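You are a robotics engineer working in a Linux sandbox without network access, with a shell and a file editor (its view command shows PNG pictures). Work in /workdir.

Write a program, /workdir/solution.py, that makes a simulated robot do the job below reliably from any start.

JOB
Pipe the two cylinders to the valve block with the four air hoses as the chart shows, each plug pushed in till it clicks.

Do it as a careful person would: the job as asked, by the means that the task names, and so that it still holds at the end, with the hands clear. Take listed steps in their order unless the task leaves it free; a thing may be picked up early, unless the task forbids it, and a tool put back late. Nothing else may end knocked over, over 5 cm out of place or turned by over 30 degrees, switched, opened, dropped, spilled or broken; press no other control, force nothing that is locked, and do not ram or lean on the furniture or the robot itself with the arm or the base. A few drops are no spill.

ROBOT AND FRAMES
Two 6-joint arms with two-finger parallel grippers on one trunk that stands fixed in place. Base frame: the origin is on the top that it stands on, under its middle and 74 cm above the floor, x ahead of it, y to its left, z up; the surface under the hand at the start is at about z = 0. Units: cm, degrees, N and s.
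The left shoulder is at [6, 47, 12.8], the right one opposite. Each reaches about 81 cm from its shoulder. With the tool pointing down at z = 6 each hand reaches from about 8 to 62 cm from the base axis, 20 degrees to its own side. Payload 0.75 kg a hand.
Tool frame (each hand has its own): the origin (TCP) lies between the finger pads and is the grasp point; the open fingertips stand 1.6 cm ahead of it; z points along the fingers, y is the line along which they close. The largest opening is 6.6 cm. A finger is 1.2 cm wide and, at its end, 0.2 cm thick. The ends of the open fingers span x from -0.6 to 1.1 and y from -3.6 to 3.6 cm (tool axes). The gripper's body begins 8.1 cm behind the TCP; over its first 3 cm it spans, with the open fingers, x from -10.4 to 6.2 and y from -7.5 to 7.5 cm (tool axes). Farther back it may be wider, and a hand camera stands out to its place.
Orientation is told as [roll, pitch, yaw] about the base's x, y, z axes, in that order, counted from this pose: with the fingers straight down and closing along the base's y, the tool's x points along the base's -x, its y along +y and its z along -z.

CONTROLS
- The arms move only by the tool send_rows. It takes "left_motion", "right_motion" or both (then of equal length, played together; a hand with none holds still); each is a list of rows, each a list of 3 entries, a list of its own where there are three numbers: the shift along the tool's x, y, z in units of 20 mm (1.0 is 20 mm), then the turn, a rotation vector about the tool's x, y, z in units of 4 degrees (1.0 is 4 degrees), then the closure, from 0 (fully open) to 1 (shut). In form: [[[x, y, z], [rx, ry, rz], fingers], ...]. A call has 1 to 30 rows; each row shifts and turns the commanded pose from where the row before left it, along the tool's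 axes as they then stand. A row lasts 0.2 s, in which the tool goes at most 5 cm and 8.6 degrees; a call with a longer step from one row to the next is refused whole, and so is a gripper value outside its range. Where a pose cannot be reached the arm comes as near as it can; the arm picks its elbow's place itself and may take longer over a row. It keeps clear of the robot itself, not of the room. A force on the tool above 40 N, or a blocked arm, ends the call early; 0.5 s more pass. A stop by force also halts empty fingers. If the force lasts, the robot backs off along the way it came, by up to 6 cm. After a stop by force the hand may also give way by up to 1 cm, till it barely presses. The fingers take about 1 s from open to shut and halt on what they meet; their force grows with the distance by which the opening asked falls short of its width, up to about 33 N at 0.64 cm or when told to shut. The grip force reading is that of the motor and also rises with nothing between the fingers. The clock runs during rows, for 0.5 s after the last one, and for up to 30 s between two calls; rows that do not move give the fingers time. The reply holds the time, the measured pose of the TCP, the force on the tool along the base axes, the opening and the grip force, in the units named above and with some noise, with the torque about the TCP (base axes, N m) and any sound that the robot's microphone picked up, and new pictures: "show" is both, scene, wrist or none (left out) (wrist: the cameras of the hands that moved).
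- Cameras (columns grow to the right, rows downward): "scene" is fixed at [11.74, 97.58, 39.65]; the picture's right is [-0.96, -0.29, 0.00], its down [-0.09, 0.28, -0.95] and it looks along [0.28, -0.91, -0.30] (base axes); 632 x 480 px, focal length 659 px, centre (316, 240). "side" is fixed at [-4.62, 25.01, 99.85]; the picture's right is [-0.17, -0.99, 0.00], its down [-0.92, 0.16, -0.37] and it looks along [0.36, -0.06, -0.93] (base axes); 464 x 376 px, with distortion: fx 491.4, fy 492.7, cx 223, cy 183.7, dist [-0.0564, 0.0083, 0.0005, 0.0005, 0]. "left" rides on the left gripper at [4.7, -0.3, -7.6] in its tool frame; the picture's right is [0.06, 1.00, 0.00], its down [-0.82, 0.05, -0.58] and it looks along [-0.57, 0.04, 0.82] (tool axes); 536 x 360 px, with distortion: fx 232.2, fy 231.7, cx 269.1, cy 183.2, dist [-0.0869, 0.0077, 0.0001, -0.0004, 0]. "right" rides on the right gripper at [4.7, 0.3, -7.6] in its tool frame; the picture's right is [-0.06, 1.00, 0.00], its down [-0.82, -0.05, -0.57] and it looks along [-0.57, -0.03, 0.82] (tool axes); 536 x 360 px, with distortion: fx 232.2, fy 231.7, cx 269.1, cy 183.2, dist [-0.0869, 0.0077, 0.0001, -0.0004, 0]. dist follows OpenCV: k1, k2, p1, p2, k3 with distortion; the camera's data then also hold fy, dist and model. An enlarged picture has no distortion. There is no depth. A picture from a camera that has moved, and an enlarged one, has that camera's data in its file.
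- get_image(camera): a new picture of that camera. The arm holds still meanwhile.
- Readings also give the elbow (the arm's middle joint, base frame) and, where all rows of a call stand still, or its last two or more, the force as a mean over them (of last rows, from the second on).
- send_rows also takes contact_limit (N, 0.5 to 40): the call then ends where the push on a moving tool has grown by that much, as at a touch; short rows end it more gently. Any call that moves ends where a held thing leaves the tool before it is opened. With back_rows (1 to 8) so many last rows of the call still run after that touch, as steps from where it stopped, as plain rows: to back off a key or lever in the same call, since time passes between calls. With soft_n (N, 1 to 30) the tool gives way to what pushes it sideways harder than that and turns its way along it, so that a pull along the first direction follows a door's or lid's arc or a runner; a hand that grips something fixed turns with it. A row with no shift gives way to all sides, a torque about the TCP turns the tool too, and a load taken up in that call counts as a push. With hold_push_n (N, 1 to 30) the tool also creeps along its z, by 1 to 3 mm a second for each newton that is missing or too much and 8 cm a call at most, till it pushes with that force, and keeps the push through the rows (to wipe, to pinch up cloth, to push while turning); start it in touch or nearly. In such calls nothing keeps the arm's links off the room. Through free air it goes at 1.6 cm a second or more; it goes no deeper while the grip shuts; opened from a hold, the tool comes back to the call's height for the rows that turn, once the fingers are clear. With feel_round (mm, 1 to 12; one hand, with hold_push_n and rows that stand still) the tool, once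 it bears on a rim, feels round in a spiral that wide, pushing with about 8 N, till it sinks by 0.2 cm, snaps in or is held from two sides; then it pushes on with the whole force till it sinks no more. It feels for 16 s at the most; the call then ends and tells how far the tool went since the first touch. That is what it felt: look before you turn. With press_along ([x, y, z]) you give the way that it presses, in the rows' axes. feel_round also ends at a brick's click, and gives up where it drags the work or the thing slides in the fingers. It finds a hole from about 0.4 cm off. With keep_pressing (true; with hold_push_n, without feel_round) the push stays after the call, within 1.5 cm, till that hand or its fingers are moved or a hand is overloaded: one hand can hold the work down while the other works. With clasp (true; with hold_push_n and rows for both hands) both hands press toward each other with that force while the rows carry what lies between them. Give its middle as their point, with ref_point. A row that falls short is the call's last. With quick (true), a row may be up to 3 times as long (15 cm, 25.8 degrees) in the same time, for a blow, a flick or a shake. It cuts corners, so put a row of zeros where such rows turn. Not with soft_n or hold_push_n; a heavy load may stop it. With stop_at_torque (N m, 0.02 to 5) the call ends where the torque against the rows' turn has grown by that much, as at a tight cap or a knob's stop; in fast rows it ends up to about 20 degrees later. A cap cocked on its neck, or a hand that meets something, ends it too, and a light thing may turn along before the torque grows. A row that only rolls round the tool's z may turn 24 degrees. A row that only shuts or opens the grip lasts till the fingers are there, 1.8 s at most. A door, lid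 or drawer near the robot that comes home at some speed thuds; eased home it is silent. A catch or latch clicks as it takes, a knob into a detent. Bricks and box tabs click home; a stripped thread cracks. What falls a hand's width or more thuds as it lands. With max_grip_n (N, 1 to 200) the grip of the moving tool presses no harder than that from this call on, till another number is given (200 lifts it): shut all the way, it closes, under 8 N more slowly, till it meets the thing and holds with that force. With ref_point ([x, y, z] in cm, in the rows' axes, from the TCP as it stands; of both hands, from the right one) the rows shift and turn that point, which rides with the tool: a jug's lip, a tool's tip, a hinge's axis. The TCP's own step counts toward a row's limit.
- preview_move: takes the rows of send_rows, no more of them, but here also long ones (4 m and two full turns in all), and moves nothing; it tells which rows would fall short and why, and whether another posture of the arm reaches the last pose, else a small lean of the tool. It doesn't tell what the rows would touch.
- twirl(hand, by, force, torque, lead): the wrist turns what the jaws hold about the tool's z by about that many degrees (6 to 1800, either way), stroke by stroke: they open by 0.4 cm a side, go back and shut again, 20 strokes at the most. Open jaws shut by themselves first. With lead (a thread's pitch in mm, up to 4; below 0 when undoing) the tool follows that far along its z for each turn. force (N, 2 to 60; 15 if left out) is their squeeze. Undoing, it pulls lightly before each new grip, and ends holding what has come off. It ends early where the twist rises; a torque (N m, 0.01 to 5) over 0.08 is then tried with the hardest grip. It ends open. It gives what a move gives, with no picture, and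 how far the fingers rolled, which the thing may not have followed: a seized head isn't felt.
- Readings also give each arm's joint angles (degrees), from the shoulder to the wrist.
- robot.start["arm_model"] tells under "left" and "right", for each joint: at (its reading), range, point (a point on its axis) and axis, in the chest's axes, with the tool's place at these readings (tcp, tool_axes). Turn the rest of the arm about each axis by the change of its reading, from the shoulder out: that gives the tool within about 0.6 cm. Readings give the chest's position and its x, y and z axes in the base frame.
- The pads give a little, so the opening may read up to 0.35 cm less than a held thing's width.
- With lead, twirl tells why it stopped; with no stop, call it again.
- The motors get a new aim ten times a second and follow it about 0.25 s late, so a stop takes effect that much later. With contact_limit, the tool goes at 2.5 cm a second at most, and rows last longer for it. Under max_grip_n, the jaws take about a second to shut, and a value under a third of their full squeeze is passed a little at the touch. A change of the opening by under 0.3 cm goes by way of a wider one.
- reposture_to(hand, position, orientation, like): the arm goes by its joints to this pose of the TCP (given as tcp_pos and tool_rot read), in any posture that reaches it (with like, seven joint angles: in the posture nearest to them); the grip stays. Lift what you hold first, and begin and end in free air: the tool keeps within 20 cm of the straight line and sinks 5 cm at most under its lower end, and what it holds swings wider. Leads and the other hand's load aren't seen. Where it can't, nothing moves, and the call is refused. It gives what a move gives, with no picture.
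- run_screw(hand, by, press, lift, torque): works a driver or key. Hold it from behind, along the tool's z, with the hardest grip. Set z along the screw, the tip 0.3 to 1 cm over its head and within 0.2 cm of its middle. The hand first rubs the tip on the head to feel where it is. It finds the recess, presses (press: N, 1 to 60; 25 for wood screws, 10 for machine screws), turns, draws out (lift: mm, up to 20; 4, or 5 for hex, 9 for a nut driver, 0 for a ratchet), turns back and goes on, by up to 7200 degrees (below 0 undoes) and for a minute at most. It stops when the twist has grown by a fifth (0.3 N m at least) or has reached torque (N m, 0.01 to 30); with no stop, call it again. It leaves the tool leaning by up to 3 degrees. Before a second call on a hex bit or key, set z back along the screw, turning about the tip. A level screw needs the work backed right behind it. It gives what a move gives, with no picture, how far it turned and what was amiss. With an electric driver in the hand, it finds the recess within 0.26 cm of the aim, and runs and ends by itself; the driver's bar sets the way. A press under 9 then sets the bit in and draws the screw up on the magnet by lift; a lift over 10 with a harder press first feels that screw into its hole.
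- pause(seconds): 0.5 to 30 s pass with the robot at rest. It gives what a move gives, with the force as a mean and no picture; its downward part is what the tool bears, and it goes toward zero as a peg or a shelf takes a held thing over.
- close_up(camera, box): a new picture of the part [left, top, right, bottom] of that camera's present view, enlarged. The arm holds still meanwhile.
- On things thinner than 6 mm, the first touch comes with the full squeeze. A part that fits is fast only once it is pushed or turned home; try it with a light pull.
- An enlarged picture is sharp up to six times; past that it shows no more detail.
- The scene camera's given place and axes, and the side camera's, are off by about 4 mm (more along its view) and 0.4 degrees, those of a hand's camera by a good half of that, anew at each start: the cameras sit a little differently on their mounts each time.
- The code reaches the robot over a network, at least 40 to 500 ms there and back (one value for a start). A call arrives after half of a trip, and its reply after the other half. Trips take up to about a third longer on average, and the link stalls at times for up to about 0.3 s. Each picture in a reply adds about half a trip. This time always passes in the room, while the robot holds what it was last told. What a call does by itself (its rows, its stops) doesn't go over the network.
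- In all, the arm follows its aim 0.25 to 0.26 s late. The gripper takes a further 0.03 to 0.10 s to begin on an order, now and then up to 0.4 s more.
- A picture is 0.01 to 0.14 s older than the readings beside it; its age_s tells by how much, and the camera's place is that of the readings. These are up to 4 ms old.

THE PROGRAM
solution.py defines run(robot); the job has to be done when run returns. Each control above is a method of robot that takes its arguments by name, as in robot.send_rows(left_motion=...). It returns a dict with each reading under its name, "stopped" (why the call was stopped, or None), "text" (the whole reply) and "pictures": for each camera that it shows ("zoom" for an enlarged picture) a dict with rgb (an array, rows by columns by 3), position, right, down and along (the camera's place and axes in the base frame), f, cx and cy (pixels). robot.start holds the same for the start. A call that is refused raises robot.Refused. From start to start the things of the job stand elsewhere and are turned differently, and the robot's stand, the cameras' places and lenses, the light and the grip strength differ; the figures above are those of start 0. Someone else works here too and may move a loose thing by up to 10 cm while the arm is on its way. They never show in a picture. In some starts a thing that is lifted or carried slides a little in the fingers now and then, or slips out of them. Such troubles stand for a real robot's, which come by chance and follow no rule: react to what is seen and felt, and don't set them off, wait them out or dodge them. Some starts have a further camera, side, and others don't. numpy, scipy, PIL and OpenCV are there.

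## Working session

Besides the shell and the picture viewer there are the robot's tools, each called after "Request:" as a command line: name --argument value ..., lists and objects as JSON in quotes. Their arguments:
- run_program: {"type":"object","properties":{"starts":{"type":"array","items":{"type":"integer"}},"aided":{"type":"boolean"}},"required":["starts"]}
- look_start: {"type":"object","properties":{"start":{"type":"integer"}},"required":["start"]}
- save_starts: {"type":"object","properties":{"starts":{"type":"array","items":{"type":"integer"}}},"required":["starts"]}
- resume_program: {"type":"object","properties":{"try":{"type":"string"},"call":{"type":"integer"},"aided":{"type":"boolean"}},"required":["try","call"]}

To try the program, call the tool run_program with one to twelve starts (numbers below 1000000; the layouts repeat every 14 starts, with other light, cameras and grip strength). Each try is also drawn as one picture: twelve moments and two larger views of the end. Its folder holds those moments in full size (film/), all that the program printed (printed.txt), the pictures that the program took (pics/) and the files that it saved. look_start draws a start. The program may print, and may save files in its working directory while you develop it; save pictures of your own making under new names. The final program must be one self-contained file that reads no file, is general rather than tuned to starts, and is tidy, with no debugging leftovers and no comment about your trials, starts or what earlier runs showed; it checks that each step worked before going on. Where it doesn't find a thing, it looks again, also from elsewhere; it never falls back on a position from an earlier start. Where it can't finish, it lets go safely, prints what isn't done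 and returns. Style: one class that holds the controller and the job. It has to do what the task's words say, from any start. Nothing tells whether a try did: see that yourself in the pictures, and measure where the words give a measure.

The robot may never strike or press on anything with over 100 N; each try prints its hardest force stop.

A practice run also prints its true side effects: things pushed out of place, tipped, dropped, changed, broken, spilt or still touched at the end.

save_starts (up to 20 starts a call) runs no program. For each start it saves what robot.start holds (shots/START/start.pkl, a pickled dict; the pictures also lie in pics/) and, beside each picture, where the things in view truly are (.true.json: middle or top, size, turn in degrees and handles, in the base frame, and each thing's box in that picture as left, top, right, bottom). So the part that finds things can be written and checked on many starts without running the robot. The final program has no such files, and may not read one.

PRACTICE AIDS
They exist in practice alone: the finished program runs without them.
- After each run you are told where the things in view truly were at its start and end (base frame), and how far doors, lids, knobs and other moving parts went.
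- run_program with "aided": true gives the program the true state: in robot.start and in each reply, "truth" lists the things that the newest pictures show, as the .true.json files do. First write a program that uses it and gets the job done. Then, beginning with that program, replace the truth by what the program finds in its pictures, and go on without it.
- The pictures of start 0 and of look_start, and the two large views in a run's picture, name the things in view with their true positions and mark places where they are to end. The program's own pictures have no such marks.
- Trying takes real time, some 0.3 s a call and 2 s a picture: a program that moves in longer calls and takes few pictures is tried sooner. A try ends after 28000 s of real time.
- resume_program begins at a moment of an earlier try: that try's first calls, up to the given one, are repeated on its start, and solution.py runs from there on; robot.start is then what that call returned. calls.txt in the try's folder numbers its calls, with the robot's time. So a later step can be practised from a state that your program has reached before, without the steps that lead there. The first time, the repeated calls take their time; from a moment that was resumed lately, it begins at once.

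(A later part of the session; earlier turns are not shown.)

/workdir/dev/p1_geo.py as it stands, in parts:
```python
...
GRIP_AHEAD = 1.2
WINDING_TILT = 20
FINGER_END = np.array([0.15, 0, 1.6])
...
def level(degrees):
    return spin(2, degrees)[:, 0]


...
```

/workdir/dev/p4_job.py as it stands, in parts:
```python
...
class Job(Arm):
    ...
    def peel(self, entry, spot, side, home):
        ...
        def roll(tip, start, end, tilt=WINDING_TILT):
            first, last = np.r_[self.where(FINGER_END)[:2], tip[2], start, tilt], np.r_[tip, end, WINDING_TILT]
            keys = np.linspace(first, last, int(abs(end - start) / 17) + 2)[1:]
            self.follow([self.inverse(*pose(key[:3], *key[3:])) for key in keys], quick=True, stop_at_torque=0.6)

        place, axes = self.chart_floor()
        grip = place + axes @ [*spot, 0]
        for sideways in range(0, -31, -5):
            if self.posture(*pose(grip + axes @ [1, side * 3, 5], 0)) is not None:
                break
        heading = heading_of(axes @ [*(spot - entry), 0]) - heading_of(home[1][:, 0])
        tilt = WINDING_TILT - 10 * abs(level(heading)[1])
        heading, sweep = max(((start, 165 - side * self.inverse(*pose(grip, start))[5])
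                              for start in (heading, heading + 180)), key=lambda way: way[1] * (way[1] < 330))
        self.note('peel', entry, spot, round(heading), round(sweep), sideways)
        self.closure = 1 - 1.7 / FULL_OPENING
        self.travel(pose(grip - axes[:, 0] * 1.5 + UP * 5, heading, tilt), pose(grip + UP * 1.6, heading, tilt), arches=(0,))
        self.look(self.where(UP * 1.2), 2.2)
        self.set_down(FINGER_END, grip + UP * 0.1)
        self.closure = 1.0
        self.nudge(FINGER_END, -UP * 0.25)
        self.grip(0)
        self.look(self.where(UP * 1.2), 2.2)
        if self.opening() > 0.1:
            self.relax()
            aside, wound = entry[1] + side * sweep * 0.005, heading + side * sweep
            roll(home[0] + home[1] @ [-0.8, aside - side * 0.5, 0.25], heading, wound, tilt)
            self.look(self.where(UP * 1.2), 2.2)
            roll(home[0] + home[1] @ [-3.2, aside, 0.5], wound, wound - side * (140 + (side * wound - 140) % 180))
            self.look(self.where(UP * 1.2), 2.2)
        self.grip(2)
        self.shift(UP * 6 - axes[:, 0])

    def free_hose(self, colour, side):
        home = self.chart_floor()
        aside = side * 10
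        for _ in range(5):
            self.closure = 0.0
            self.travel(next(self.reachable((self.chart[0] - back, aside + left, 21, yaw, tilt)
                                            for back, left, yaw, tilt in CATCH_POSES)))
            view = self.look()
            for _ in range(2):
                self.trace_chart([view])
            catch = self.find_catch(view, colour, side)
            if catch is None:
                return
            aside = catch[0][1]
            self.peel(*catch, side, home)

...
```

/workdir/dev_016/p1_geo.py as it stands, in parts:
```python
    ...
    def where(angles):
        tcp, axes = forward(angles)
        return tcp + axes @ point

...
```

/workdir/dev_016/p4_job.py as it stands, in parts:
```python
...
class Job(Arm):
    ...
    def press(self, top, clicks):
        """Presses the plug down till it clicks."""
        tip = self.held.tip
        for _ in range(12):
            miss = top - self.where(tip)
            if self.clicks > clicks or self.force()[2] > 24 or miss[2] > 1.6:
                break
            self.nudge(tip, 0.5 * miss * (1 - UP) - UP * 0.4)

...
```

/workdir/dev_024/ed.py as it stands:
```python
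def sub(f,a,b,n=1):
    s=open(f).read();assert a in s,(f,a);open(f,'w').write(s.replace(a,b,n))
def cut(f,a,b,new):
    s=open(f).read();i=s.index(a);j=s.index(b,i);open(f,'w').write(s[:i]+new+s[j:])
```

```bash
cd /workdir/runs; for r in 017_start0 018_start0 019_start0 020_start0 024_start0; do echo == $r; grep -v "^left_\|^right_\|^time\|find_plate\|ports\|creep\|set_down" $r/printed.txt | cut -c1-190 | tail -n 32; done
```

```text
== 017_start0
    > plug 0.74 [27.5  23.63  0.65] -88 0.0
    > plug 0.64 [23.79  0.64  0.65] 88 3.4
21 close_in<fetch 39.9 [27.62 26.72  8.69] F [1.2, -0.8, 1.3] w 6.62  
22 PIC close_in<fetch ('red', array([28.4, 27.2,  0.7]), 89)  
    > near 1.18 [51.86 43.08  0.65] [0.17 0.98 0.  ]
23 PIC measure_lying<close_in ('red', array([28.4, 27.2,  0.7]), 89)  
    > lying [51.96 43.08  0.62] [0.11 0.99 0.  ] 1.0 clutter [0. 0. 0.]
    > grasp 6.3 -32 60
24 take<fetch 43.2 [27.79 26.74  3.89] F [0.9, -0.5, 2.3] w 3.31  
25 PIC measure_lying<take ('red', array([28.4, 27.2,  0.7]), 89)  
    > lying [51.96 43.12  0.68] [ 0.11  0.99 -0.  ] 0.97 clutter [0. 0. 0.]
    > down [ 0.07 -0.01  0.11]
30 take<fetch 49.5 [27.87 26.73  1.65] F [-0.7, -0.2, 3.8] w 1.18  
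31 PIC shot<draw_clear ('red', array([28.5, 27. ,  0.6]), 90)  
32 draw_clear<take 51.3 [27.76 26.65  1.79] F [0.3, -0.8, -3.7] w 1.16  
33 draw_clear<take 53.4 [26.91 30.43  2.39] F [5.1, -3.1, -2.4] w 1.16  
34 PIC shot<draw_clear ('red', array([27.5, 30.7,  1.4]), 90)  
35 draw_clear<take 56.0 [26.04 34.71  2.3 ] F [4.9, -2.7, -2.5] w 1.16  
36 PIC shot<draw_clear ('red', array([26.6, 35. ,  1.3]), 90)  
37 draw_clear<take 58.5 [24.56 38.79  2.23] F [5.2, -0.1, -2.3] w 1.16  
38 PIC shot<draw_clear ('red', array([25.1, 39.1,  1.2]), 90)  
39 draw_clear<take 61.1 [22.2  42.78  2.15] F [4.2, -0.4, -2.6] w 1.16  
40 PIC shot<draw_clear ('red', array([22.8, 43.1,  1.2]), 90)  
41 draw_clear<take 64.0 [18.15 45.89  2.35] F [4.7, 1.0, -2.7] w 1.16  
42 PIC shot<draw_clear ('red', array([18.8, 46.2,  1.4]), 90)  
43 draw_clear<take 66.8 [13.3  47.97  2.36] F [3.0, 1.4, -1.8] w 1.16  
44 PIC shot<draw_clear ('red', array([13.9, 48.2,  1.4]), 90)  
45 draw_clear<take 69.2 [10.27 47.86  2.51] F [3.8, 0.8, -2.0] w 1.16  
46 PIC shot<draw_clear ('red', array([10.8, 48.2,  1.5]), 90)  
47 draw_clear<take 71.3 [10.02 47.62 14.12] F [0.1, -1.1, -4.6] w 1.16  
48 PIC shot<draw_clear ('red', array([10.6, 47.8, 13.1]), 90) [([45.4, 41.7, 15.0], -66.0)] 
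ABORT
== 018_start0
64 draw_clear<take 103.8 [26.59 31.08  2.22] F [-3.3, -2.4, -0.4] w 1.15  stopped in row 4 (left hand): the arm was blocked; the commanded pose is now the measured  
Traceback (most recent call last):
  File "solution.py", line 3, in run
    def run(robot): E(robot).go()
                    ~~~~~~~~~~~^^
  File "/workdir/dev/devlog.py", line 37, in go
    try: s.run()
         ~~~~~^^
  File "/workdir/dev/exp1.py", line 19, in run
    s.fetch('red')
    ~~~~~~~^^^^^^^
  File "/workdir/dev/p4_job.py", line 259, in fetch
    return self.take(colour, plug)
           ~~~~~~~~~^^^^^^^^^^^^^^
  File "/workdir/dev/p4_job.py", line 236, in take
    self.draw_clear()
    ~~~~~~~~~~~~~~~^^
  File "/workdir/dev/exp1.py", line 11, in draw_clear
    s.line(p+[*d,.6],step=.8);s.shot();print(s.helper.call('pause',seconds=.5)['right_ft_force'])
    ~~~~~~^^^^^^^^^^^^^^^^^^^
  File "/workdir/dev/p3_arm.py", line 144, in line
    return self.follow([self.inverse(*pose) for pose in poses], **options)
           ~~~~~~~~~~~^^^^^^^^^^^^^^^^^^^^^^^^^^^^^^^^^^^^^^^^^^^^^^^^^^^^
  File "/workdir/dev/p3_arm.py", line 128, in follow
    reply = self.send(aims, **options)
  File "/workdir/dev/p3_arm.py", line 115, in send
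    raise RuntimeError(reply['stopped'])
RuntimeError: stopped in row 4 (left hand): the arm was blocked; the commanded pose is now the measured one
== 019_start0
1 run<go 3.4 [  1.98 -55.13  24.97] F [2.7, 0.5, 1.8] w 6.6 R  
    > calibrated 6 0.19 [ 0.02  0.27 -2.83 -1.09 -0.41  0.15  0.18 -0.05 -0.17 -0.08 -0.08 23.95 15.45  0.98]
16 run<go 29.6 [18.73  6.12  7.92] F [-4.2, 2.2, 1.0] w 6.62   
17 PIC shot<run ('blue', array([19.9, 12.4,  0.6]), 90)  
18 PIC shot<run ('blue', array([19.9, 12.4,  0.6]), 90)  
19 run<go 32.9 [19.16  5.95  5.01] F [3.4, -3.1, -2.2] w 6.62   
20 PIC shot<run ('blue', array([19.9, 12.4,  0.6]), 90)  
21 PIC shot<run ('blue', array([19.9, 12.4,  0.6]), 90)  
22 run<go 36.7 [20.96 10.79  4.92] F [5.1, -2.6, -2.0] w 6.62   
23 PIC shot<run ('blue', array([19.9, 12.4,  0.6]), 90)  
24 run<go 41.8 [22.02  0.06  4.89] F [-4.8, 4.5, 0.0] w 6.62   
25 PIC shot<run ('blue', array([19.9, 12.4,  0.6]), 90)  
26 run<go 46.1 [14.81 29.86 19.93] F [3.7, 0.1, 1.3] w 6.62   
27 run<go 49.5 [27.88 26.93  5.77] F [-5.1, -1.4, 0.0] w 6.62   
28 PIC shot<run ('red', array([28.4, 27.2,  0.7]), 89)  
29 PIC shot<run ('red', array([28.4, 27.2,  0.7]), 89)  
== 020_start0
       [('red hose', [47.0, 39.4, 0.7], -34.0, 90), ('red hose', [22.8, 17.9, 6.4], 73.0, 91)]
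33 draw_clear<take 55.6 [-4.85  2.99  7.56] F [5.0, -2.4, -1.6] w 1.15   
34 PIC shot<draw_clear ('red', array([-5.5,  2.7,  6.4]), 90)  
       [('red hose', [40.1, 38.8, 0.7], -22.0, 90), ('red hose', [17.8, 17.7, 6.4], 91.0, 90)]
35 draw_clear<take 57.8 [-7.81  3.02  7.53] F [5.5, -3.4, -0.8] w 1.15   
36 PIC shot<draw_clear ('red', array([-8.4,  2.8,  6.4]), 90)  
       [('red hose', [37.4, 38.5, 0.7], 159.0, 90), ('red hose', [14.9, 17.8, 6.4], 99.0, 90)]
37 draw_clear<take 59.7 [-9.79  3.03  7.54] F [7.0, -2.9, -0.9] w 1.15   
38 PIC shot<draw_clear ('red', array([-10.4,   2.8,   6.4]), 90)  
       [('red hose', [36.6, 38.1, 0.7], 165.0, 90), ('red hose', [12.9, 17.8, 6.4], 106.0, 90)]
39 draw_clear<take 61.7 [-11.18   3.05   7.42] F [7.5, -2.0, -1.8] w 1.15   
40 PIC shot<draw_clear ('red', array([-11.9,   2.8,   6.2]), 90)  
       [('red hose', [36.7, 37.4, 0.7], 169.0, 90), ('red hose', [11.4, 17.8, 6.2], 110.0, 90)]
41 draw_clear<take 63.6 [-13.47   2.81   7.47] F [6.1, -3.4, -0.7] w 1.15   
42 PIC shot<draw_clear ('red', array([-14.1,   2.6,   6.3]), 90)  
       [('red hose', [36.3, 36.4, 1.0], 172.0, 69), ('red hose', [9.2, 17.6, 6.3], 109.0, 90)]
43 draw_clear<take 65.3 [-13.99   3.13   7.54] F [8.1, -2.9, -1.8] w 1.15   
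44 PIC shot<draw_clear ('red', array([-14.6,   2.9,   6.4]), 90)  
       [('red hose', [36.2, 36.2, 1.1], 173.0, 65), ('red hose', [8.7, 17.9, 6.4], 117.0, 90)]
45 draw_clear<take 67.3 [-16.45   2.87   7.6 ] F [4.1, -3.9, -1.4] w 1.15   
46 PIC shot<draw_clear ('red', array([-17. ,   2.6,   6.4]), 90)  
       [('red hose', [34.7, 34.7, 1.5], 160.0, 54), ('red hose', [6.3, 17.6, 6.4], 112.0, 90)]
47 draw_clear<take 69.0 [-17.74   2.99   7.52] F [3.9, -3.9, -0.7] w 1.15   
48 PIC shot<draw_clear ('red', array([-18.3,   2.8,   6.4]), 90)  
       [('red hose', [33.1, 34.3, 2.0], 177.0, 50), ('red hose', [5.0, 17.8, 6.4], 110.0, 90)]
49 draw_clear<take 70.8 [-18.62   3.01   7.53] F [5.4, -3.2, -0.6] w 1.15   
50 PIC shot<draw_clear ('red', array([-19.2,   2.8,   6.3]), 90)  
       [('red hose', [32.6, 34.0, 2.2], -180.0, 47), ('red hose', [4.1, 17.8, 6.3], 116.0, 90)]
51 draw_clear<take 72.7 [-19.73   3.02   7.34] F [11.5, -2.3, -0.3] w 1.15   
52 PIC shot<draw_clear ('red', array([-20.3,   2.8,   6.2]), 89)  
       [('red hose', [32.9, 33.6, 2.6], -172.0, 50), ('red hose', [3.0, 17.8, 6.2], 131.0, 89)]
ABORT
== 024_start0
54 PIC shot<run ('blue', array([19.9, 12.4,  0.6]), 90)  
55 run<go 93.7 [23.57  3.08  1.92] F [3.6, -4.1, 5.2] w 0.24   
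56 PIC shot<run ('blue', array([19.9, 12.4,  0.6]), 90)  
       [('red hose', [51.9, 42.2, 0.7], 172.0, 90), ('red hose', [47.3, 2.4, 0.7], -8.0, 90), ('air line', [58.3, 15.1, 13.3], -90.0, 0)] [-0.01, -0.15, -0.12] [ 39.15  27.34  95.13 -18.94  
57 PIC shot<run ('blue', array([19.9, 12.4,  0.6]), 90)  
58 run<go 96.7 [23.7   3.98  2.02] F [7.7, -6.3, 7.0] w 0.28   
59 PIC shot<run ('blue', array([19.9, 12.4,  0.6]), 90) [([58.2, 15.2, 13.3], -89.0)] 
       [('red hose', [51.8, 42.2, 0.7], 172.0, 90), ('red hose', [47.4, 3.9, 0.7], -17.0, 86), ('air line', [58.2, 15.2, 13.3], -89.0, 0)] [0.07, 0.02, 0.04] [ 38.14  26.58  96.18 -18.64  42
60 PIC shot<run ('blue', array([19.9, 12.4,  0.6]), 90) [([58.2, 15.2, 13.3], -89.0)] 
61 run<go 99.8 [23.6   4.77  1.94] F [5.5, -4.0, 10.7] w 0.24   
62 PIC shot<run ('blue', array([19.9, 12.4,  0.6]), 90) [([58.0, 15.2, 13.3], -89.0)] 
       [('red hose', [51.7, 42.2, 0.7], 172.0, 90), ('red hose', [47.4, 5.2, 0.8], -45.0, 83), ('air line', [58.0, 15.2, 13.3], -89.0, 0)] [0.06, 0.06, -0.03] [ 37.44  25.95  97.39 -18.56  4
63 PIC shot<run ('blue', array([19.9, 12.4,  0.6]), 90) [([58.0, 15.2, 13.3], -89.0)] 
64 run<go 102.9 [23.61  5.09  1.79] F [0.2, -0.5, 22.0] w 0.23   
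65 PIC shot<run ('blue', array([19.9, 12.4,  0.6]), 90) [([57.8, 15.3, 13.3], -89.0)] 
       [('red hose', [51.7, 42.2, 0.7], -19.0, 90), ('red hose', [47.3, 6.2, 0.8], -138.0, 81), ('air line', [57.8, 15.3, 13.3], -89.0, 0)] [0.15, 0.07, -0.09] [ 37.23  25.88  97.88 -19.06  
66 PIC shot<run ('blue', array([19.9, 12.4,  0.6]), 90) [([57.9, 15.3, 13.3], -89.0)] 
67 run<go 106.0 [23.8   5.31  1.76] F [0.2, 2.8, 23.3] w 0.19   
68 PIC shot<run ('blue', array([19.9, 12.4,  0.6]), 90) [([57.9, 15.3, 13.3], -89.0)] 
       [('red hose', [51.7, 42.3, 0.7], -16.0, 90), ('red hose', [47.4, 7.1, 0.9], -165.0, 79), ('air line', [57.9, 15.3, 13.3], -89.0, 0)] [0.06, -0.04, -0.07] [ 36.89  25.85  98.06 -19.18 
69 PIC shot<run ('blue', array([19.9, 12.4,  0.6]), 90) [([57.9, 15.3, 13.3], -89.0)] 
70 run<go 112.8 [24.18  5.44  1.92] F [2.3, 2.1, 23.7] w 1.41   
71 run<go 114.3 [20.12  5.65  5.3 ] F [5.0, -3.6, -1.7] w 1.99   
72 PIC shot<run ('blue', array([19.9, 12.4,  0.7]), 90) [([55.9, 15.8, 13.3], -83.0)] 
       [('red hose', [48.9, 40.6, 0.7], 152.0, 90), ('red hose', [46.3, 5.9, 0.7], 6.0, 90), ('air line', [55.9, 15.8, 13.3], -83.0, 0)] [-0.09, -0.07, -0.02] [ 39.46  19.02 100.72 -16.86  4
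73 PIC shot<run ('blue', array([19.9, 12.4,  0.7]), 90) [([55.9, 15.8, 13.3], -83.0)] 
74 run<go 120.0 [14.71 13.77 24.15] F [-0.3, -0.8, -3.2] w 6.6   
75 PIC run<go ('blue', array([19.9, 12.4,  0.7]), 90) [([55.9, 15.8, 13.3], -83.0)] 
76 PIC shot<run ('blue', array([19.9, 12.4,  0.7]), 90) [([55.9, 15.8, 13.3], -83.0)] 
       [('red hose', [48.9, 40.6, 0.7], 152.0, 90), ('red hose', [46.3, 5.9, 0.7], 6.0, 90), ('air line', [55.9, 15.8, 13.3], -83.0, 0)] [-0.02, -0.14, 0.01] [28.15  1.68 85.44  0.45 92.67 2
77 PIC shot<run ('blue', array([19.9, 12.4,  0.7]), 90) [([55.9, 15.8, 13.3], -83.0)] 
ABORT
```

```bash
cd /workdir/dev; python3 - <<'E'
from ed import *
sub('p4_job.py',"first, last = np.r_[self.where(FINGER_END)[:2], tip[2], start, tilt], np.r_[tip, end, WINDING_TILT]","first, last = np.r_[self.where(FINGER_END)[:2], tip[2], start, tilt], np.r_[tip, end, WINDING_TILT]")
sub('p4_job.py',"[-0.8, aside - side * 0.5, 0.25]","[-0.8, aside - side * 0.5, -0.4]")
sub('p4_job.py',"range(5):\n            self.closure = 0.0","range(12):\n            self.closure = 0.0")
sub('p1_geo.py',"WINDING_TILT = 20","WINDING_TILT = 16")
sub('p4_job.py',"tilt = WINDING_TILT - 10 * abs(level(heading)[1])","tilt = WINDING_TILT - 6 * abs(level(heading)[1])")
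E
cat dry.py; cat off2.py
```

```text
# kinematic stand-in built on a logged moment
from off2 import *
class Dry:
    class Refused(Exception): pass
    def __init__(s,start,o): s.start=start;s.o=dict(o);s.pic=list(o['pictures'].values())[0];s.width=.28;s.o['stopped']=None;s.o['text']='heard: snap'
    def send_rows(s,**k):
        o=s.o=dict(s.o);o['pictures']={}
        for h in('left','right'):
            p=np.array(o[h+'_tcp_pos']);R=Rotation.from_euler('xyz',o[h+'_tool_rot'],degrees=True).as_matrix()@FINGERS_DOWN
            for d,r,g in k.get(h+'_motion',[]):
                m=3 if k.get('quick') else 1
                assert np.linalg.norm(d)<=2.5*m and np.linalg.norm(r)<=2.15*m,(d,r)
                p=p+R@d*2;R=R@turn(r,4);o['time']=round(o['time']+.2,1);o[h+'_gripper_width']=s.width if g==1 else round(6.6*(1-g),2)
            o[h+'_tcp_pos']=p.tolist();o[h+'_tool_rot']=Rotation.from_matrix(R@FINGERS_DOWN).as_euler('xyz',degrees=True).tolist()
        return o
    def get_image(s,camera): return dict(s.o,pictures={camera:s.pic})
    def close_up(s,camera,box): return dict(s.o,pictures={'zoom':s.pic})
def dry(run,i,cls=X):
    b,L=restore(run);r=Dry(b.robot.start,L[i-1]);a=cls(r);a.gains=b.gains;a.adopt(L[i-1]['cal']);a.chart=L[i-1]['chart'];a.now=[x for x in L[:i] if 'left_tcp_pos' in x][-1];r.o.update({k:v for k,v in a.now.items() if k.startswith(('left_','right_','time'))});r.o['truth']=[]
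    return a
from devlog import *
import glob
from lib import mont,load
def logof(run): return pickle.load(open(sorted(glob.glob(f'/workdir/runs/{run}*'))[0]+'/log.pkl','rb'))
def restore(run,cls=Job):
    L=logof(run);n=int(sorted(glob.glob(f'/workdir/runs/{run}*'))[0].split('start')[1]);a=cls(SimpleNamespace(start=load(n%14)));a.note=lambda *w,**k:None
    a.gains=grey_gains([o for o in L if o.get('pictures')][1]['pictures']['left']['rgb'])
    a.adopt([x for x in L if x.get('side','left')=='left'][-1]['cal'])
    return a,L
def at(a,L,i):
    a.now=[x for x in L[:i] if 'left_gripper_width' in x][-1];a.seated=L[i-1]['seated'];a.adopt(L[i-1]['cal'])
    return a.view_of(list(L[i-1]['pictures'].values())[0])
```

Request:
run_program --starts '[0,11,10,5,4]' --aided true

```text
start 0: the program ran to its end; ended at 377 s after 192 calls; force stops 0; side effects: none; picture: runs/028_start0/film.png
truly, at the start (base frame, cm): blue air hose middle [42.6, 6.4, 0.3]; blue hose plug middle [43.2, 27.4, 0.6], turned 179.0 degrees; blue hose plug middle [42.2, -14.5, 0.6], turned 0.0 degrees; yellow air hose middle [38.0, 21.1, 0.3]; yellow hose plug middle [39.2, 42.0, 0.6], turned -4.0 degrees; yellow hose plug middle [36.8, 0.2, 0.6], turned 177.0 degrees; red air hose middle [48.9, 21.5, 0.4]; red hose plug middle [51.7, 42.2, 0.7], turned -12.0 degrees; red hose plug middle [46.3, 0.8, 0.6], turned 175.0 degrees; black air hose middle [41.3, 12.7, 0.5]; black hose plug middle [40.7, 33.6, 0.6], turned -180.0 degrees; black hose plug middle [45.4, -7.7, 0.6], turned 19.0 degrees; air line chart middle [58.2, 15.1, 13.3], turned -90.0 degrees; plug-in relay middle [31.8, -22.8, 2.0], turned -90.0 degrees; red fuse middle [25.8, -22.8, 1.9], turned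 -90.0 degrees; terminal plug middle [19.8, -26.0, 1.7], turned -90.0 degrees
truly, at the end (base frame, cm): blue air hose middle [41.5, 6.4, 0.3]; blue hose plug middle [39.3, 27.3, 0.7], turned 0.0 degrees; blue hose plug middle [44.8, -14.3, 0.7], turned -170.0 degrees; yellow air hose middle [37.5, 21.1, 0.3]; yellow hose plug middle [39.1, 42.0, 0.7], turned -10.0 degrees; yellow hose plug middle [36.9, 0.2, 0.7], turned 177.0 degrees; red air hose middle [43.3, 35.4, 1.3]; red hose plug middle [52.9, 43.2, 0.7], turned 154.0 degrees; red hose plug middle [41.0, 24.3, 0.8], turned -165.0 degrees; black air hose middle [40.1, 12.6, 0.4]; black hose plug middle [38.8, 33.5, 0.7], turned -4.0 degrees; black hose plug middle [44.7, -7.8, 0.7], turned -162.0 degrees; power converter middle [25.8, -37.2, 1.8], turned -90.0 degrees; plug-in relay middle [31.8, -37.2, 2.0], turned -90.0 degrees; logic card middle [25.8, -32.4, 2.3], turned -90.0 degrees; terminal plug middle [19.8, -34.0, 1.7], turned -90.0 degrees
, 0.0, 2.0] w 0.25   
165 roll<peel 327.8 [23.55 13.34  1.82] F [-5.6, -2.8, 9.9] w 0.22   
166 PIC peel<free_hose ('blue', array([16.9, 12.3,  0.7]), 90) [([58.0, 17.7, 13.3], -88.0)] 
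167 roll<peel 332.7 [21.69 16.22  1.64] F [6.6, -1.9, 1.3] w 0.19   
168 PIC peel<free_hose ('black', array([16.7, 18.4,  0.7]), 90) [([57.7, 17.7, 13.3], -87.0)] 
169 peel<free_hose 334.5 [21.7  16.59  1.62] F [2.1, 0.1, 2.6] w 1.94   
170 peel<free_hose 335.9 [20.23 16.19  7.19] F [0.3, -0.2, -2.0] w 1.97   
171 free_hose<prepare 342.5 [18.54 13.49 21.09] F [-4.6, 1.7, -2.6] w 6.6   
172 PIC free_hose<prepare ('blue', array([16.2, 12.2,  0.7]), 90) [([57.5, 17.7, 13.3], -86.0)] 
    > traced [24.7 -3.8  3.8] 13.8
    > traced [24.7 -3.8  3.8] 13.8
    > peel [ 0.   18.26] [-1.2  19.11] 329 162 0
    > leg 1.0 [ 25.  16. 109.  -8.  44.  -1.]
173 peel<free_hose 346.4 [22.11 15.07  3.5 ] F [-2.1, 0.4, 1.6] w 1.72   
174 PIC peel<free_hose ('black', array([16.5, 18.3,  0.7]), 90) [([57.5, 17.7, 13.3], -86.0)] 
175 creep<set_down 348.0 [22.14 15.12  3.06] F [-2.5, 0.5, 1.1] w 1.72   
176 set_down<peel 349.0 [21.98 15.2   2.17] F [-3.5, 2.0, 0.7] w 1.72   
177 set_down<peel 350.1 [21.94 15.17  1.77] F [-6.8, 3.6, 6.1] w 1.72   
178 set_down<peel 351.1 [21.94 15.16  1.76] F [-11.4, 6.1, 10.3] w 1.72   
    > down [-0.12  0.07  0.06]
179 peel<free_hose 352.6 [21.67 14.57  1.66] F [-17.0, 4.6, 13.9] w 0.31   
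180 peel<free_hose 353.7 [21.68 14.57  1.66] F [-16.0, 5.1, 14.0] w 0.31   
181 PIC peel<free_hose ('blue', array([16.2, 12.2,  0.7]), 90) [([57.4, 17.7, 13.3], -86.0)] 
182 lead<relax 355.2 [21.68 14.57  1.67] F [-1.0, 0.9, 7.5] w 0.3   
183 roll<peel 358.1 [23.6  17.64  1.61] F [2.6, -4.1, 5.0] w 0.27   
184 PIC peel<free_hose ('black', array([16.6, 18.3,  0.7]), 90) [([57.6, 21.1, 13.3], -91.0)] 
185 roll<peel 363.3 [21.38 19.73  1.67] F [5.5, -2.4, 1.1] w 0.27   
186 PIC peel<free_hose ('black', array([15.5, 18.5,  0.7]), 90) [([55.9, 20.7, 13.3], -88.0)] 
187 peel<free_hose 365.2 [21.36 20.27  1.67] F [0.9, 0.2, 3.3] w 1.88   
188 peel<free_hose 366.6 [20.07 20.14  7.18] F [-0.3, -0.9, -3.0] w 1.99   
189 free_hose<prepare 373.3 [18.7  18.28 21.08] F [-4.0, 2.2, -2.2] w 6.61   
190 PIC free_hose<prepare ('black', array([15.5, 18.5,  0.7]), 90) [([55.6, 20.8, 13.3], -88.0)] 
    > traced [22.7  -2.25  2.2 ] 11.6
    > traced [22.65 -0.45  2.2 ] 13.2
191 run<go 376.4 [13.04 10.04 26.78] F [-3.4, 1.4, -2.9] w 6.61   
192 PIC run<go ('blue', array([16. , 12.3,  0.7]), 90)

start 11: the program ran to its end; ended at 171 s after 98 calls; force stops 0; side effects: none; picture: runs/028_start11/film.png
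truly, at the start (base frame, cm): blue air hose middle [44.1, 6.8, 0.3]; blue hose plug middle [43.0, 27.7, 0.6], turned -177.0 degrees; blue hose plug middle [45.4, -14.2, 0.6], turned 3.0 degrees; yellow air hose middle [35.5, 14.9, 1.4]; yellow hose plug middle [31.8, 35.0, 1.9], turned -104.0 degrees; yellow hose plug middle [36.7, -5.9, 0.6], turned 0.0 degrees; red air hose middle [47.6, 21.4, 0.4]; red hose plug middle [50.2, 42.2, 0.7], turned -16.0 degrees; red hose plug middle [45.5, 0.7, 0.7], turned 173.0 degrees; black air hose middle [38.0, 23.2, 0.3]; black hose plug middle [36.0, 44.1, 0.6], turned -171.0 degrees; black hose plug middle [40.0, 2.3, 0.6], turned 5.0 degrees; plug-in relay middle [31.8, -22.8, 2.0], turned -90.0 degrees; red fuse middle [25.8, -22.8, 1.9], turned -90.0 degrees; terminal plug middle [19.8, -26.0, 1.7], turned -90.0 degrees; plug-in relay middle [31.8, -27.6, 2.0], turned -90.0 degrees
truly, at the end (base frame, cm): blue air hose middle [41.4, 6.2, 0.3]; blue hose plug middle [38.8, 27.0, 0.7], turned -178.0 degrees; blue hose plug middle [45.8, -14.3, 0.7], turned 11.0 degrees; yellow air hose middle [35.0, 14.9, 1.3]; yellow hose plug middle [32.2, 35.3, 1.8], turned -161.0 degrees; yellow hose plug middle [37.3, -5.9, 0.7], turned 0.0 degrees; red air hose middle [44.4, 26.7, 0.7]; red hose plug middle [54.9, 36.8, 0.7], turned 150.0 degrees; red hose plug middle [41.2, 11.9, 0.7], turned 8.0 degrees; black air hose middle [38.0, 23.2, 0.3]; black hose plug middle [35.9, 44.1, 0.7], turned -171.0 degrees; black hose plug middle [39.9, 2.3, 0.7], turned 6.0 degrees; power converter middle [25.8, -37.2, 1.8], turned -90.0 degrees; logic card middle [25.8, -32.4, 2.3], turned -90.0 degrees; plug-in relay middle [31.8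, -37.2, 2.0], turned -90.0 degrees; terminal plug middle [19.8, -34.0, 1.7], turned -90.0 degrees
6.2 [22.72 11.55  1.66] F [-2.6, 1.8, 4.1] w 0.46   
71 roll<peel 121.4 [24.12 12.12  1.93] F [0.2, 0.6, 4.9] w 0.31   
72 PIC peel<free_hose ('blue', array([15.5, 12. ,  0.7]), 90) [([58.9, 17.2, 13.3], -86.0)] 
73 roll<peel 125.9 [21.21 12.65  1.71] F [5.0, -2.1, 3.0] w 0.26   
74 PIC peel<free_hose ('blue', array([15.5, 12. ,  0.7]), 90) [([58.5, 15.8, 13.3], -85.0)] 
75 peel<free_hose 127.1 [21.08 12.62  1.62] F [5.2, -3.0, 1.8] w 1.97   
76 peel<free_hose 128.4 [19.76 12.93  6.94] F [0.6, 0.4, -3.4] w 1.97   
77 free_hose<prepare 135.0 [19.41 11.23 21.07] F [-4.3, 1.7, -2.6] w 6.57   
78 PIC free_hose<prepare ('blue', array([15.5, 12. ,  0.7]), 90) [([58.3, 15.8, 13.3], -84.0)] 
    > traced [25.2 -0.3  5.7] 14.1
    > traced [25.2 -0.3  5.7] 14.1
    > peel [ 0.   12.26] [-1.21 12.3 ] -176 300 0
    > leg 1.6 [  30.   17.  108.  -12.   42. -137.]
79 peel<free_hose 142.6 [22.01 11.8   3.27] F [-3.8, 2.1, 1.4] w 1.77   
80 PIC peel<free_hose ('blue', array([15.5, 12. ,  0.7]), 90) [([58.3, 15.8, 13.3], -84.0)] 
81 creep<set_down 143.6 [22.26 11.75  2.91] F [-4.5, 1.9, 0.0] w 1.77   
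82 set_down<peel 144.5 [22.3  11.76  2.22] F [-3.4, 2.6, -0.1] w 1.77   
83 set_down<peel 145.3 [22.45 11.68  1.84] F [-2.1, 1.4, 1.5] w 1.77   
84 set_down<peel 146.2 [22.35 11.75  1.61] F [0.2, -0.4, 3.3] w 1.77   
    > down [ 0.11 -0.02 -0.  ]
85 peel<free_hose 147.5 [22.23 11.48  1.59] F [-3.8, 1.0, 6.0] w 0.26   
86 peel<free_hose 148.4 [22.23 11.48  1.59] F [-3.5, 0.8, 5.2] w 0.26   
87 PIC peel<free_hose ('blue', array([15.5, 12. ,  0.7]), 90) [([58.4, 15.5, 13.3], -84.0)] 
88 lead<relax 149.4 [22.25 11.48  1.62] F [0.6, 0.1, -0.2] w 0.26   
89 roll<peel 154.2 [23.74 12.37  1.84] F [-6.0, 0.4, 13.5] w 0.16   
90 PIC peel<free_hose ('blue', array([15.5, 12. ,  0.7]), 90) [([58.7, 16.2, 13.3], -85.0)] 
91 roll<peel 158.6 [21.7  14.56  1.71] F [5.5, -1.7, 3.0] w 0.19   
92 PIC peel<free_hose ('blue', array([15.5, 12. ,  0.7]), 90) [([58.1, 14.9, 13.3], -84.0)] 
93 peel<free_hose 159.9 [21.66 14.92  1.66] F [3.9, 0.7, 3.8] w 1.96   
94 peel<free_hose 161.1 [20.11 14.6   6.91] F [1.1, 0.2, -2.5] w 1.99   
95 free_hose<prepare 167.9 [19.3  12.33 21.15] F [-4.8, 2.3, -2.1] w 6.59   
96 PIC free_hose<prepare ('blue', array([15.5, 12. ,  0.7]), 90) [([58.0, 14.8, 13.3], -84.0)] 
    > traced [24.95 -1.5   6.5 ] 14.9
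    > traced [24.95 -1.5   6.5 ] 14.9
97 run<go 170.5 [13.1   9.87 26.9 ] F [-0.5, -0.7, -2.7] w 6.59   
98 PIC run<go ('blue', array([15.5, 12. ,  0.7]), 90)

start 10: the program ran to its end; ended at 366 s after 212 calls; force stops 0; side effects: none; picture: runs/028_start10/film.png
truly, at the start (base frame, cm): blue air hose middle [47.8, 4.8, 0.3]; blue hose plug middle [47.9, 25.8, 0.6], turned 179.0 degrees; blue hose plug middle [47.9, -16.2, 0.6], turned 0.0 degrees; yellow air hose middle [42.2, 22.7, 0.3]; yellow hose plug middle [47.0, 43.0, 0.6], turned -11.0 degrees; yellow hose plug middle [39.3, 2.1, 0.6], turned -178.0 degrees; red air hose middle [52.8, 20.4, 0.4]; red hose plug middle [55.3, 41.1, 0.7], turned 176.0 degrees; red hose plug middle [50.8, -0.2, 0.7], turned -4.0 degrees; black air hose middle [42.8, 23.6, 0.3]; black hose plug middle [41.9, 44.5, 0.6], turned 180.0 degrees; black hose plug middle [44.3, 2.7, 0.6], turned -4.0 degrees; red fuse middle [30.8, -22.8, 1.9], turned -90.0 degrees; plug-in relay middle [36.8, -22.8, 2.0], turned -90.0 degrees; terminal plug middle [24.8, -26.0, 1.7], turned -90.0 degrees; yellow fuse middle [30.8, -27.6, 1.9], turned -90.0 degrees
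truly, at the end (base frame, cm): blue air hose middle [46.4, 4.6, 0.3]; blue hose plug middle [46.9, 25.5, 0.7], turned -8.0 degrees; blue hose plug middle [47.9, -16.3, 0.7], turned 2.0 degrees; yellow air hose middle [42.2, 22.7, 0.3]; yellow hose plug middle [47.0, 43.0, 0.6], turned -11.0 degrees; yellow hose plug middle [39.3, 2.1, 0.6], turned -178.0 degrees; red air hose middle [48.3, 26.2, 1.5]; red hose plug middle [52.5, 39.0, 0.7], turned 166.0 degrees; red hose plug middle [46.4, 14.9, 0.9], turned 167.0 degrees; black air hose middle [42.8, 23.6, 0.3]; black hose plug middle [41.9, 44.5, 0.6], turned 180.0 degrees; black hose plug middle [44.3, 2.7, 0.6], turned -4.0 degrees; terminal plug middle [24.8, -34.0, 1.7], turned -90.0 degrees; power converter middle [30.8, -37.2, 1.8], turned -90.0 degrees; logic card middle [30.8, -32.4, 2.3], turned -90.0 degrees; plug-in relay middle [36.8, -37.2, 2.0], turned -90.0 degrees
4 [  26.   24.   97.  -10.   46. -154.]
184 peel<free_hose 322.9 [18.51 12.4   6.63] F [0.1, -1.0, 1.8] w 1.71   
185 peel<free_hose 324.0 [19.97 12.78  3.18] F [-2.6, 2.0, 0.8] w 1.71   
186 PIC peel<free_hose ('blue', array([18.6, 10.5,  0.7]), 90) [([61.2, 15.1, 13.3], -85.0)] 
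187 creep<set_down 325.2 [20.1  12.45  2.88] F [-3.7, 1.9, 1.2] w 1.71   
188 set_down<peel 326.1 [20.16 12.43  2.38] F [-2.6, 2.0, 1.1] w 1.71   
189 set_down<peel 327.0 [20.03 12.48  1.55] F [-3.1, 2.0, 0.4] w 1.71   
190 set_down<peel 327.9 [20.04 12.48  1.54] F [-2.9, 1.6, -0.1] w 1.71   
    > down [-0.03 -0.02 -0.08]
191 peel<free_hose 329.3 [20.01 12.3   1.45] F [-5.0, 2.4, 4.5] w 0.0   
192 peel<free_hose 330.2 [20.02 12.3   1.45] F [-6.1, 1.9, 6.2] w 0.0   
193 PIC peel<free_hose ('blue', array([18.6, 10.5,  0.7]), 90) [([61.2, 15.1, 13.3], -85.0)] 
194 peel<free_hose 331.6 [20.19 13.05  1.51] F [-6.9, 5.8, 10.2] w 1.89   
195 peel<free_hose 332.9 [19.01 12.43  6.95] F [0.8, -0.2, -2.6] w 2.0   
196 free_hose<prepare 339.8 [17.18 13.37 20.94] F [-4.0, 0.8, -2.0] w 6.58   
197 free_hose<prepare 340.7 [17.2  13.36 21.05] F [-4.6, 2.1, -2.3] w 6.58   
198 PIC free_hose<prepare ('blue', array([18.6, 10.5,  0.7]), 90) [([61.2, 15.1, 13.3], -85.0)] 
    > traced [23.1 -0.8  5.5] 16.8
    > traced [23.1 -0.8  5.5] 16.8
    > peel [ 0.   13.14] [-1.2  13.36] 175 316 0
    > leg 1.4 [  26.   24.   97.  -10.   46. -152.]
199 peel<free_hose 348.9 [18.45 12.22  6.81] F [0.8, -0.2, 2.2] w 1.67   
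200 peel<free_hose 350.0 [19.93 12.41  3.42] F [-4.7, 1.9, 0.9] w 1.67   
201 PIC peel<free_hose ('blue', array([18.6, 10.5,  0.7]), 90) [([61.2, 15.1, 13.3], -85.0)] 
202 creep<set_down 351.2 [20.15 12.44  2.92] F [-4.6, 1.7, 1.1] w 1.67   
203 set_down<peel 352.1 [20.16 12.39  2.31] F [-2.5, 1.4, 0.6] w 1.67   
204 set_down<peel 353.0 [20.   12.34  1.52] F [-4.3, 2.4, 0.9] w 1.67   
205 set_down<peel 354.1 [20.13 12.26  1.58] F [-3.7, 1.2, -0.2] w 1.67   
    > down [ 0.04 -0.11 -0.04]
206 peel<free_hose 355.0 [20.16 12.23  1.47] F [-4.8, 2.4, 3.9] w 0.0   
207 peel<free_hose 355.9 [20.16 12.22  1.47] F [-4.5, 2.3, 6.1] w 0.0   
208 PIC peel<free_hose ('blue', array([18.6, 10.5,  0.7]), 90) [([61.2, 15.1, 13.3], -85.0)] 
209 peel<free_hose 357.3 [20.36 12.79  1.52] F [-4.9, 2.9, 6.1] w 1.96   
210 peel<free_hose 358.6 [19.33 12.43  6.9 ] F [0.8, -0.1, -3.5] w 2.01   
211 run<go 365.4 [12.82  9.96 27.17] F [-4.6, 2.8, -3.1] w 6.55   
212 PIC run<go ('blue', array([18.6, 10.5,  0.7]), 90)

start 5: the program ran to its end; ended at 50 s after 27 calls; force stops 0; side effects: none; picture: runs/028_start5/film.png
truly, at the start (base frame, cm): blue air hose middle [47.0, 8.8, 0.4]; blue hose plug middle [42.5, 29.0, 0.6], turned -158.0 degrees; blue hose plug middle [52.3, -11.0, 0.7], turned 14.0 degrees; yellow air hose middle [36.9, 22.0, 0.3]; yellow hose plug middle [37.1, 43.0, 0.6], turned -1.0 degrees; yellow hose plug middle [36.5, 1.0, 0.6], turned 179.0 degrees; red air hose middle [46.2, 20.1, 0.3]; red hose plug middle [45.8, 41.0, 0.6], turned 2.0 degrees; red hose plug middle [46.4, -0.9, 0.6], turned -179.0 degrees; black air hose middle [40.4, 20.5, 0.3]; black hose plug middle [40.6, 41.4, 0.7], turned 179.0 degrees; black hose plug middle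 [40.1, -0.5, 0.7], turned -1.0 degrees; plug-in relay middle [31.8, -37.2, 2.0], turned -90.0 degrees; relay unit chassis middle [30.3, -56.0, 4.1], turned -90.0 degrees; plug-in relay middle [31.8, -32.4, 2.0], turned -90.0 degrees; power converter middle [25.8, -37.2, 1.8], turned -90.0 degrees
truly, at the end (base frame, cm): blue air hose middle [47.0, 8.8, 0.4]; blue hose plug middle [42.5, 29.0, 0.6], turned -158.0 degrees; blue hose plug middle [52.3, -11.0, 0.7], turned 14.0 degrees; yellow air hose middle [36.9, 22.0, 0.3]; yellow hose plug middle [37.1, 43.0, 0.6], turned -1.0 degrees; yellow hose plug middle [36.5, 1.0, 0.6], turned 179.0 degrees; red air hose middle [46.2, 20.1, 0.3]; red hose plug middle [45.8, 41.0, 0.6], turned 2.0 degrees; red hose plug middle [46.4, -0.9, 0.6], turned -179.0 degrees; black air hose middle [40.4, 20.5, 0.3]; black hose plug middle [40.6, 41.4, 0.7], turned 179.0 degrees; black hose plug middle [40.1, -0.5, 0.7], turned -1.0 degrees; power converter middle [25.8, -37.2, 1.8], turned -90.0 degrees; plug-in relay middle [31.8, -37.2, 2.0], turned -90.0 degrees; logic card middle [25.8, -32.4, 2.3], turned -90.0 degrees; terminal plug middle [19.8, -34.0, 1.7], turned -90.0 degrees
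0.22  0.01  0.   -0.   -0.02  0.02  0.02  0.   22.57 14.2  -0.75]
6 find_plate<prepare 10.2 [ 3.01  8.82 20.07] F [0.5, -0.7, 0.8] w 6.61   
7 PIC find_plate<prepare ('blue', array([19.2, 14. ,  0.6]), 90)  
    > ports 5 0.11 [ 0.04 -0.08  5.28 -0.47 -0.69 -0.01 -0.13 -0.1  -0.02  0.02  0.02 22.65 13.98 -1.45]
8 find_plate<prepare 12.8 [ 3.   -5.88 19.78] F [-2.9, 6.8, -2.1] w 6.61   
9 PIC find_plate<prepare ('yellow', array([ 13.2, -14. ,   0.6]), 90)  
    > ports 6 0.15 [ 0.04 -0.23  5.35 -0.22 -0.77  0.04 -0.18 -0.01 -0.01  0.01  0.02 22.5  13.97 -1.59]
10 find_plate<prepare 16.0 [ 2.88  1.16 19.96] F [1.6, -3.2, 0.3] w 6.61   
11 PIC find_plate<prepare ('yellow', array([ 13.2, -14. ,   0.6]), 90)  
    > ports 5 0.16 [-0.02 -0.17  5.13 -0.07 -0.73  0.16 -0.19  0.01  0.26 -0.02  0.02 22.46 14.01 -1.5 ]
12 find_plate<prepare 19.4 [ 5.19  3.94 21.84] F [-2.3, 2.2, -2.4] w 6.61   
13 PIC find_plate<prepare ('blue', array([19.2, 14. ,  0.6]), 90)  
    > ports 5 0.15 [-0.01 -0.17  5.22 -0.1  -0.7   0.1  -0.17  0.01  0.16 -0.04  0.02 22.49 14.04 -1.49]
14 find_plate<prepare 23.5 [-5.11  9.29 23.15] F [-0.7, -3.4, 0.8] w 6.61   
15 PIC find_plate<prepare ('blue', array([19.2, 14. ,  0.6]), 90)  
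    > ports 5 0.18 [-0.03 -0.13  5.23 -0.04 -0.71  0.14 -0.15  0.02  0.19 -0.1   0.02 22.43 14.08 -1.48]
16 find_plate<prepare 25.8 [-12.2    9.92  28.74] F [1.1, 2.1, -2.4] w 6.61   
17 PIC find_plate<prepare ('blue', array([19.2, 14. ,  0.6]), 90)  
    > calibrated 6 0.18 [-0.07 -0.12  5.22 -0.06 -0.76  0.14 -0.17  0.03  0.16 -0.08 -0.03 22.43 14.08 -1.47]
18 read_chart<prepare 29.2 [ 2.16  3.01 25.12] F [-0.9, 0.3, 2.0] w 6.61   
19 PIC read_chart<prepare ('blue', array([19.2, 14. ,  0.6]), 90)  
    > chart [24.8  0.   0.8] 0.86
20 caught_hoses<prepare 33.9 [10.07 -5.06 24.07] F [-3.3, 4.9, -2.6] w 6.61   
21 PIC caught_hoses<prepare ('yellow', array([ 13.2, -14. ,   0.6]), 90)  
22 caught_hoses<prepare 37.5 [15.05 23.91 26.66] F [2.2, 0.2, -1.5] w 6.61   
23 PIC caught_hoses<prepare ('black', array([17.3, 26.4,  0.7]), 90)  
    > traced [25.05  0.    0.1 ] 28.0
    > edge blue 0.84 3.927427592047244 -26.40627991621231
24 free_hose<prepare 45.2 [ 15.93 -10.29  20.78] F [0.7, -0.1, 1.4] w 6.61   
25 PIC free_hose<prepare ('yellow', array([ 13.2, -14. ,   0.6]), 90)  
    > traced [25.15  0.15  0.  ] 14.5
    > traced [25.15  0.15  0.  ] 14.5
26 run<go 49.1 [13.   10.42 26.81] F [4.0, -2.9, 2.4] w 6.61   
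27 PIC run<go ('blue', array([19.2, 14. ,  0.6]), 90)

start 4: the program ran to its end; ended at 424 s after 215 calls; force stops 0; side effects: none; picture: runs/028_start4/film.png
truly, at the start (base frame, cm): blue air hose middle [41.7, 24.6, 0.5]; blue hose plug middle [38.7, 45.0, 0.7], turned 14.0 degrees; blue hose plug middle [38.8, 4.2, 0.7], turned 168.0 degrees; yellow air hose middle [39.7, 7.8, 0.4]; yellow hose plug middle [34.8, 27.7, 0.6], turned 25.0 degrees; yellow hose plug middle [40.5, -13.1, 0.6], turned -179.0 degrees; red air hose middle [47.7, 21.3, 0.4]; red hose plug middle [50.6, 42.0, 0.7], turned 176.0 degrees; red hose plug middle [45.5, 0.6, 0.6], turned -5.0 degrees; black air hose middle [38.0, 13.6, 0.4]; black hose plug middle [46.9, 32.2, 0.7], turned 147.0 degrees; black hose plug middle [36.0, -6.7, 0.6], turned 7.0 degrees; plug-in relay middle [31.8, -37.2, 2.0], turned -90.0 degrees; relay unit chassis middle [30.3, -56.0, 4.1], turned -90.0 degrees; plug-in relay middle [31.8, -32.4, 2.0], turned -90.0 degrees; power converter middle [25.8, -37.2, 1.8], turned -90.0 degrees
truly, at the end (base frame, cm): blue air hose middle [40.0, 25.1, 0.4]; blue hose plug middle [40.6, 46.1, 0.7], turned -4.0 degrees; blue hose plug middle [39.6, 4.2, 0.7], turned -180.0 degrees; yellow air hose middle [39.6, 7.7, 0.3]; yellow hose plug middle [34.6, 27.8, 0.7], turned 22.0 degrees; yellow hose plug middle [40.4, -13.1, 0.7], turned 179.0 degrees; red air hose middle [41.7, 31.5, 0.9]; red hose plug middle [53.2, 34.6, 1.0], turned -77.0 degrees; red hose plug middle [41.2, 17.8, 0.7], turned -146.0 degrees; black air hose middle [37.5, 14.4, 0.3]; black hose plug middle [41.6, 34.9, 0.7], turned -59.0 degrees; black hose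 plug middle [35.7, -6.5, 0.7], turned 0.0 degrees; power converter middle [25.8, -37.2, 1.8], turned -90.0 degrees; logic card middle [25.8, -32.4, 2.3], turned -90.0 degrees; plug-in relay middle [31.8, -37.2, 2.0], turned -90.0 degrees; terminal plug middle [19.8, -34.0, 1.7], turned -90.0 degrees
e<prepare ('black', array([18.2, 19.9,  0.7]), 89) [([57.2, 20.7, 13.3], -81.0)] 
    > traced [24.05  4.35  8.5 ] 13.6
    > traced [24.05  4.35  8.5 ] 13.6
    > peel [ 0.   17.78] [-1.2  17.95] -180 319 0
    > leg 1.4 [  17.    7.  123.   -9.   34. -155.]
190 peel<free_hose 381.4 [19.57 21.75  3.3 ] F [-1.2, 0.8, 1.4] w 1.7   
191 PIC peel<free_hose ('black', array([18.2, 19.9,  0.7]), 89) [([57.2, 20.7, 13.3], -81.0)] 
192 creep<set_down 383.1 [19.69 21.98  2.89] F [-4.0, 1.4, 0.5] w 1.7   
193 set_down<peel 384.2 [19.75 21.94  2.28] F [-3.7, 1.3, 0.4] w 1.7   
194 set_down<peel 385.2 [19.72 21.95  1.56] F [-4.1, 0.1, 0.3] w 1.7   
195 set_down<peel 386.3 [19.74 21.94  1.57] F [-3.2, 1.5, 0.5] w 1.7   
    > down [ 0.06  0.04 -0.05]
196 peel<free_hose 387.4 [19.78 21.55  1.54] F [-7.8, 1.1, 6.0] w 0.05   
197 peel<free_hose 388.5 [19.78 21.54  1.53] F [-8.6, 0.7, 8.0] w 0.05   
198 PIC peel<free_hose ('black', array([18.3, 19.9,  0.7]), 89) [([57.2, 20.7, 13.3], -81.0)] 
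199 peel<free_hose 390.3 [19.78 22.3   1.57] F [-11.5, 5.4, 15.2] w 1.85   
200 peel<free_hose 391.8 [18.73 21.74  7.17] F [0.2, 0.8, -2.5] w 1.96   
201 free_hose<prepare 398.7 [18.17 17.83 21.08] F [-3.9, 1.9, -2.5] w 6.6   
202 PIC free_hose<prepare ('black', array([18.3, 19.9,  0.7]), 89) [([57.2, 20.7, 13.3], -81.0)] 
    > traced [24.1  4.2  8.6] 17.9
    > traced [24.1  4.2  8.6] 17.9
    > peel [ 0.   18.02] [-1.2  18.14] -177 317 0
    > leg 1.5 [  17.    7.  123.   -8.   35. -153.]
203 peel<free_hose 406.7 [19.59 21.7   3.17] F [-2.4, 0.9, 1.1] w 1.64   
204 PIC peel<free_hose ('black', array([18.3, 19.9,  0.7]), 89) [([57.2, 20.7, 13.3], -81.0)] 
205 creep<set_down 408.3 [19.76 21.83  2.89] F [-3.5, 1.3, 0.7] w 1.64   
206 set_down<peel 409.5 [19.7  21.99  2.25] F [-2.9, 1.3, 1.0] w 1.64   
207 set_down<peel 410.7 [19.65 21.97  1.57] F [-4.2, 1.4, 0.3] w 1.64   
208 set_down<peel 411.7 [19.67 21.97  1.57] F [-4.1, 1.8, -0.1] w 1.64   
    > down [-0.01  0.03 -0.05]
209 peel<free_hose 412.8 [19.66 22.17  1.54] F [-9.4, 3.9, 7.8] w 0.06   
210 peel<free_hose 413.9 [19.67 22.16  1.54] F [-8.5, 3.7, 7.7] w 0.06   
211 PIC peel<free_hose ('black', array([18.3, 19.9,  0.7]), 89) [([57.2, 20.7, 13.3], -81.0)] 
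212 peel<free_hose 415.7 [19.69 21.53  1.56] F [-5.4, -0.5, 5.3] w 2.03   
213 peel<free_hose 417.2 [18.76 21.64  7.31] F [-0.7, 0.4, -2.9] w 2.04   
214 run<go 423.6 [12.92 10.04 26.99] F [-3.5, 3.3, -3.1] w 6.6   
215 PIC run<go ('yellow', array([11.3, 12.8,  0.7]), 90)
```

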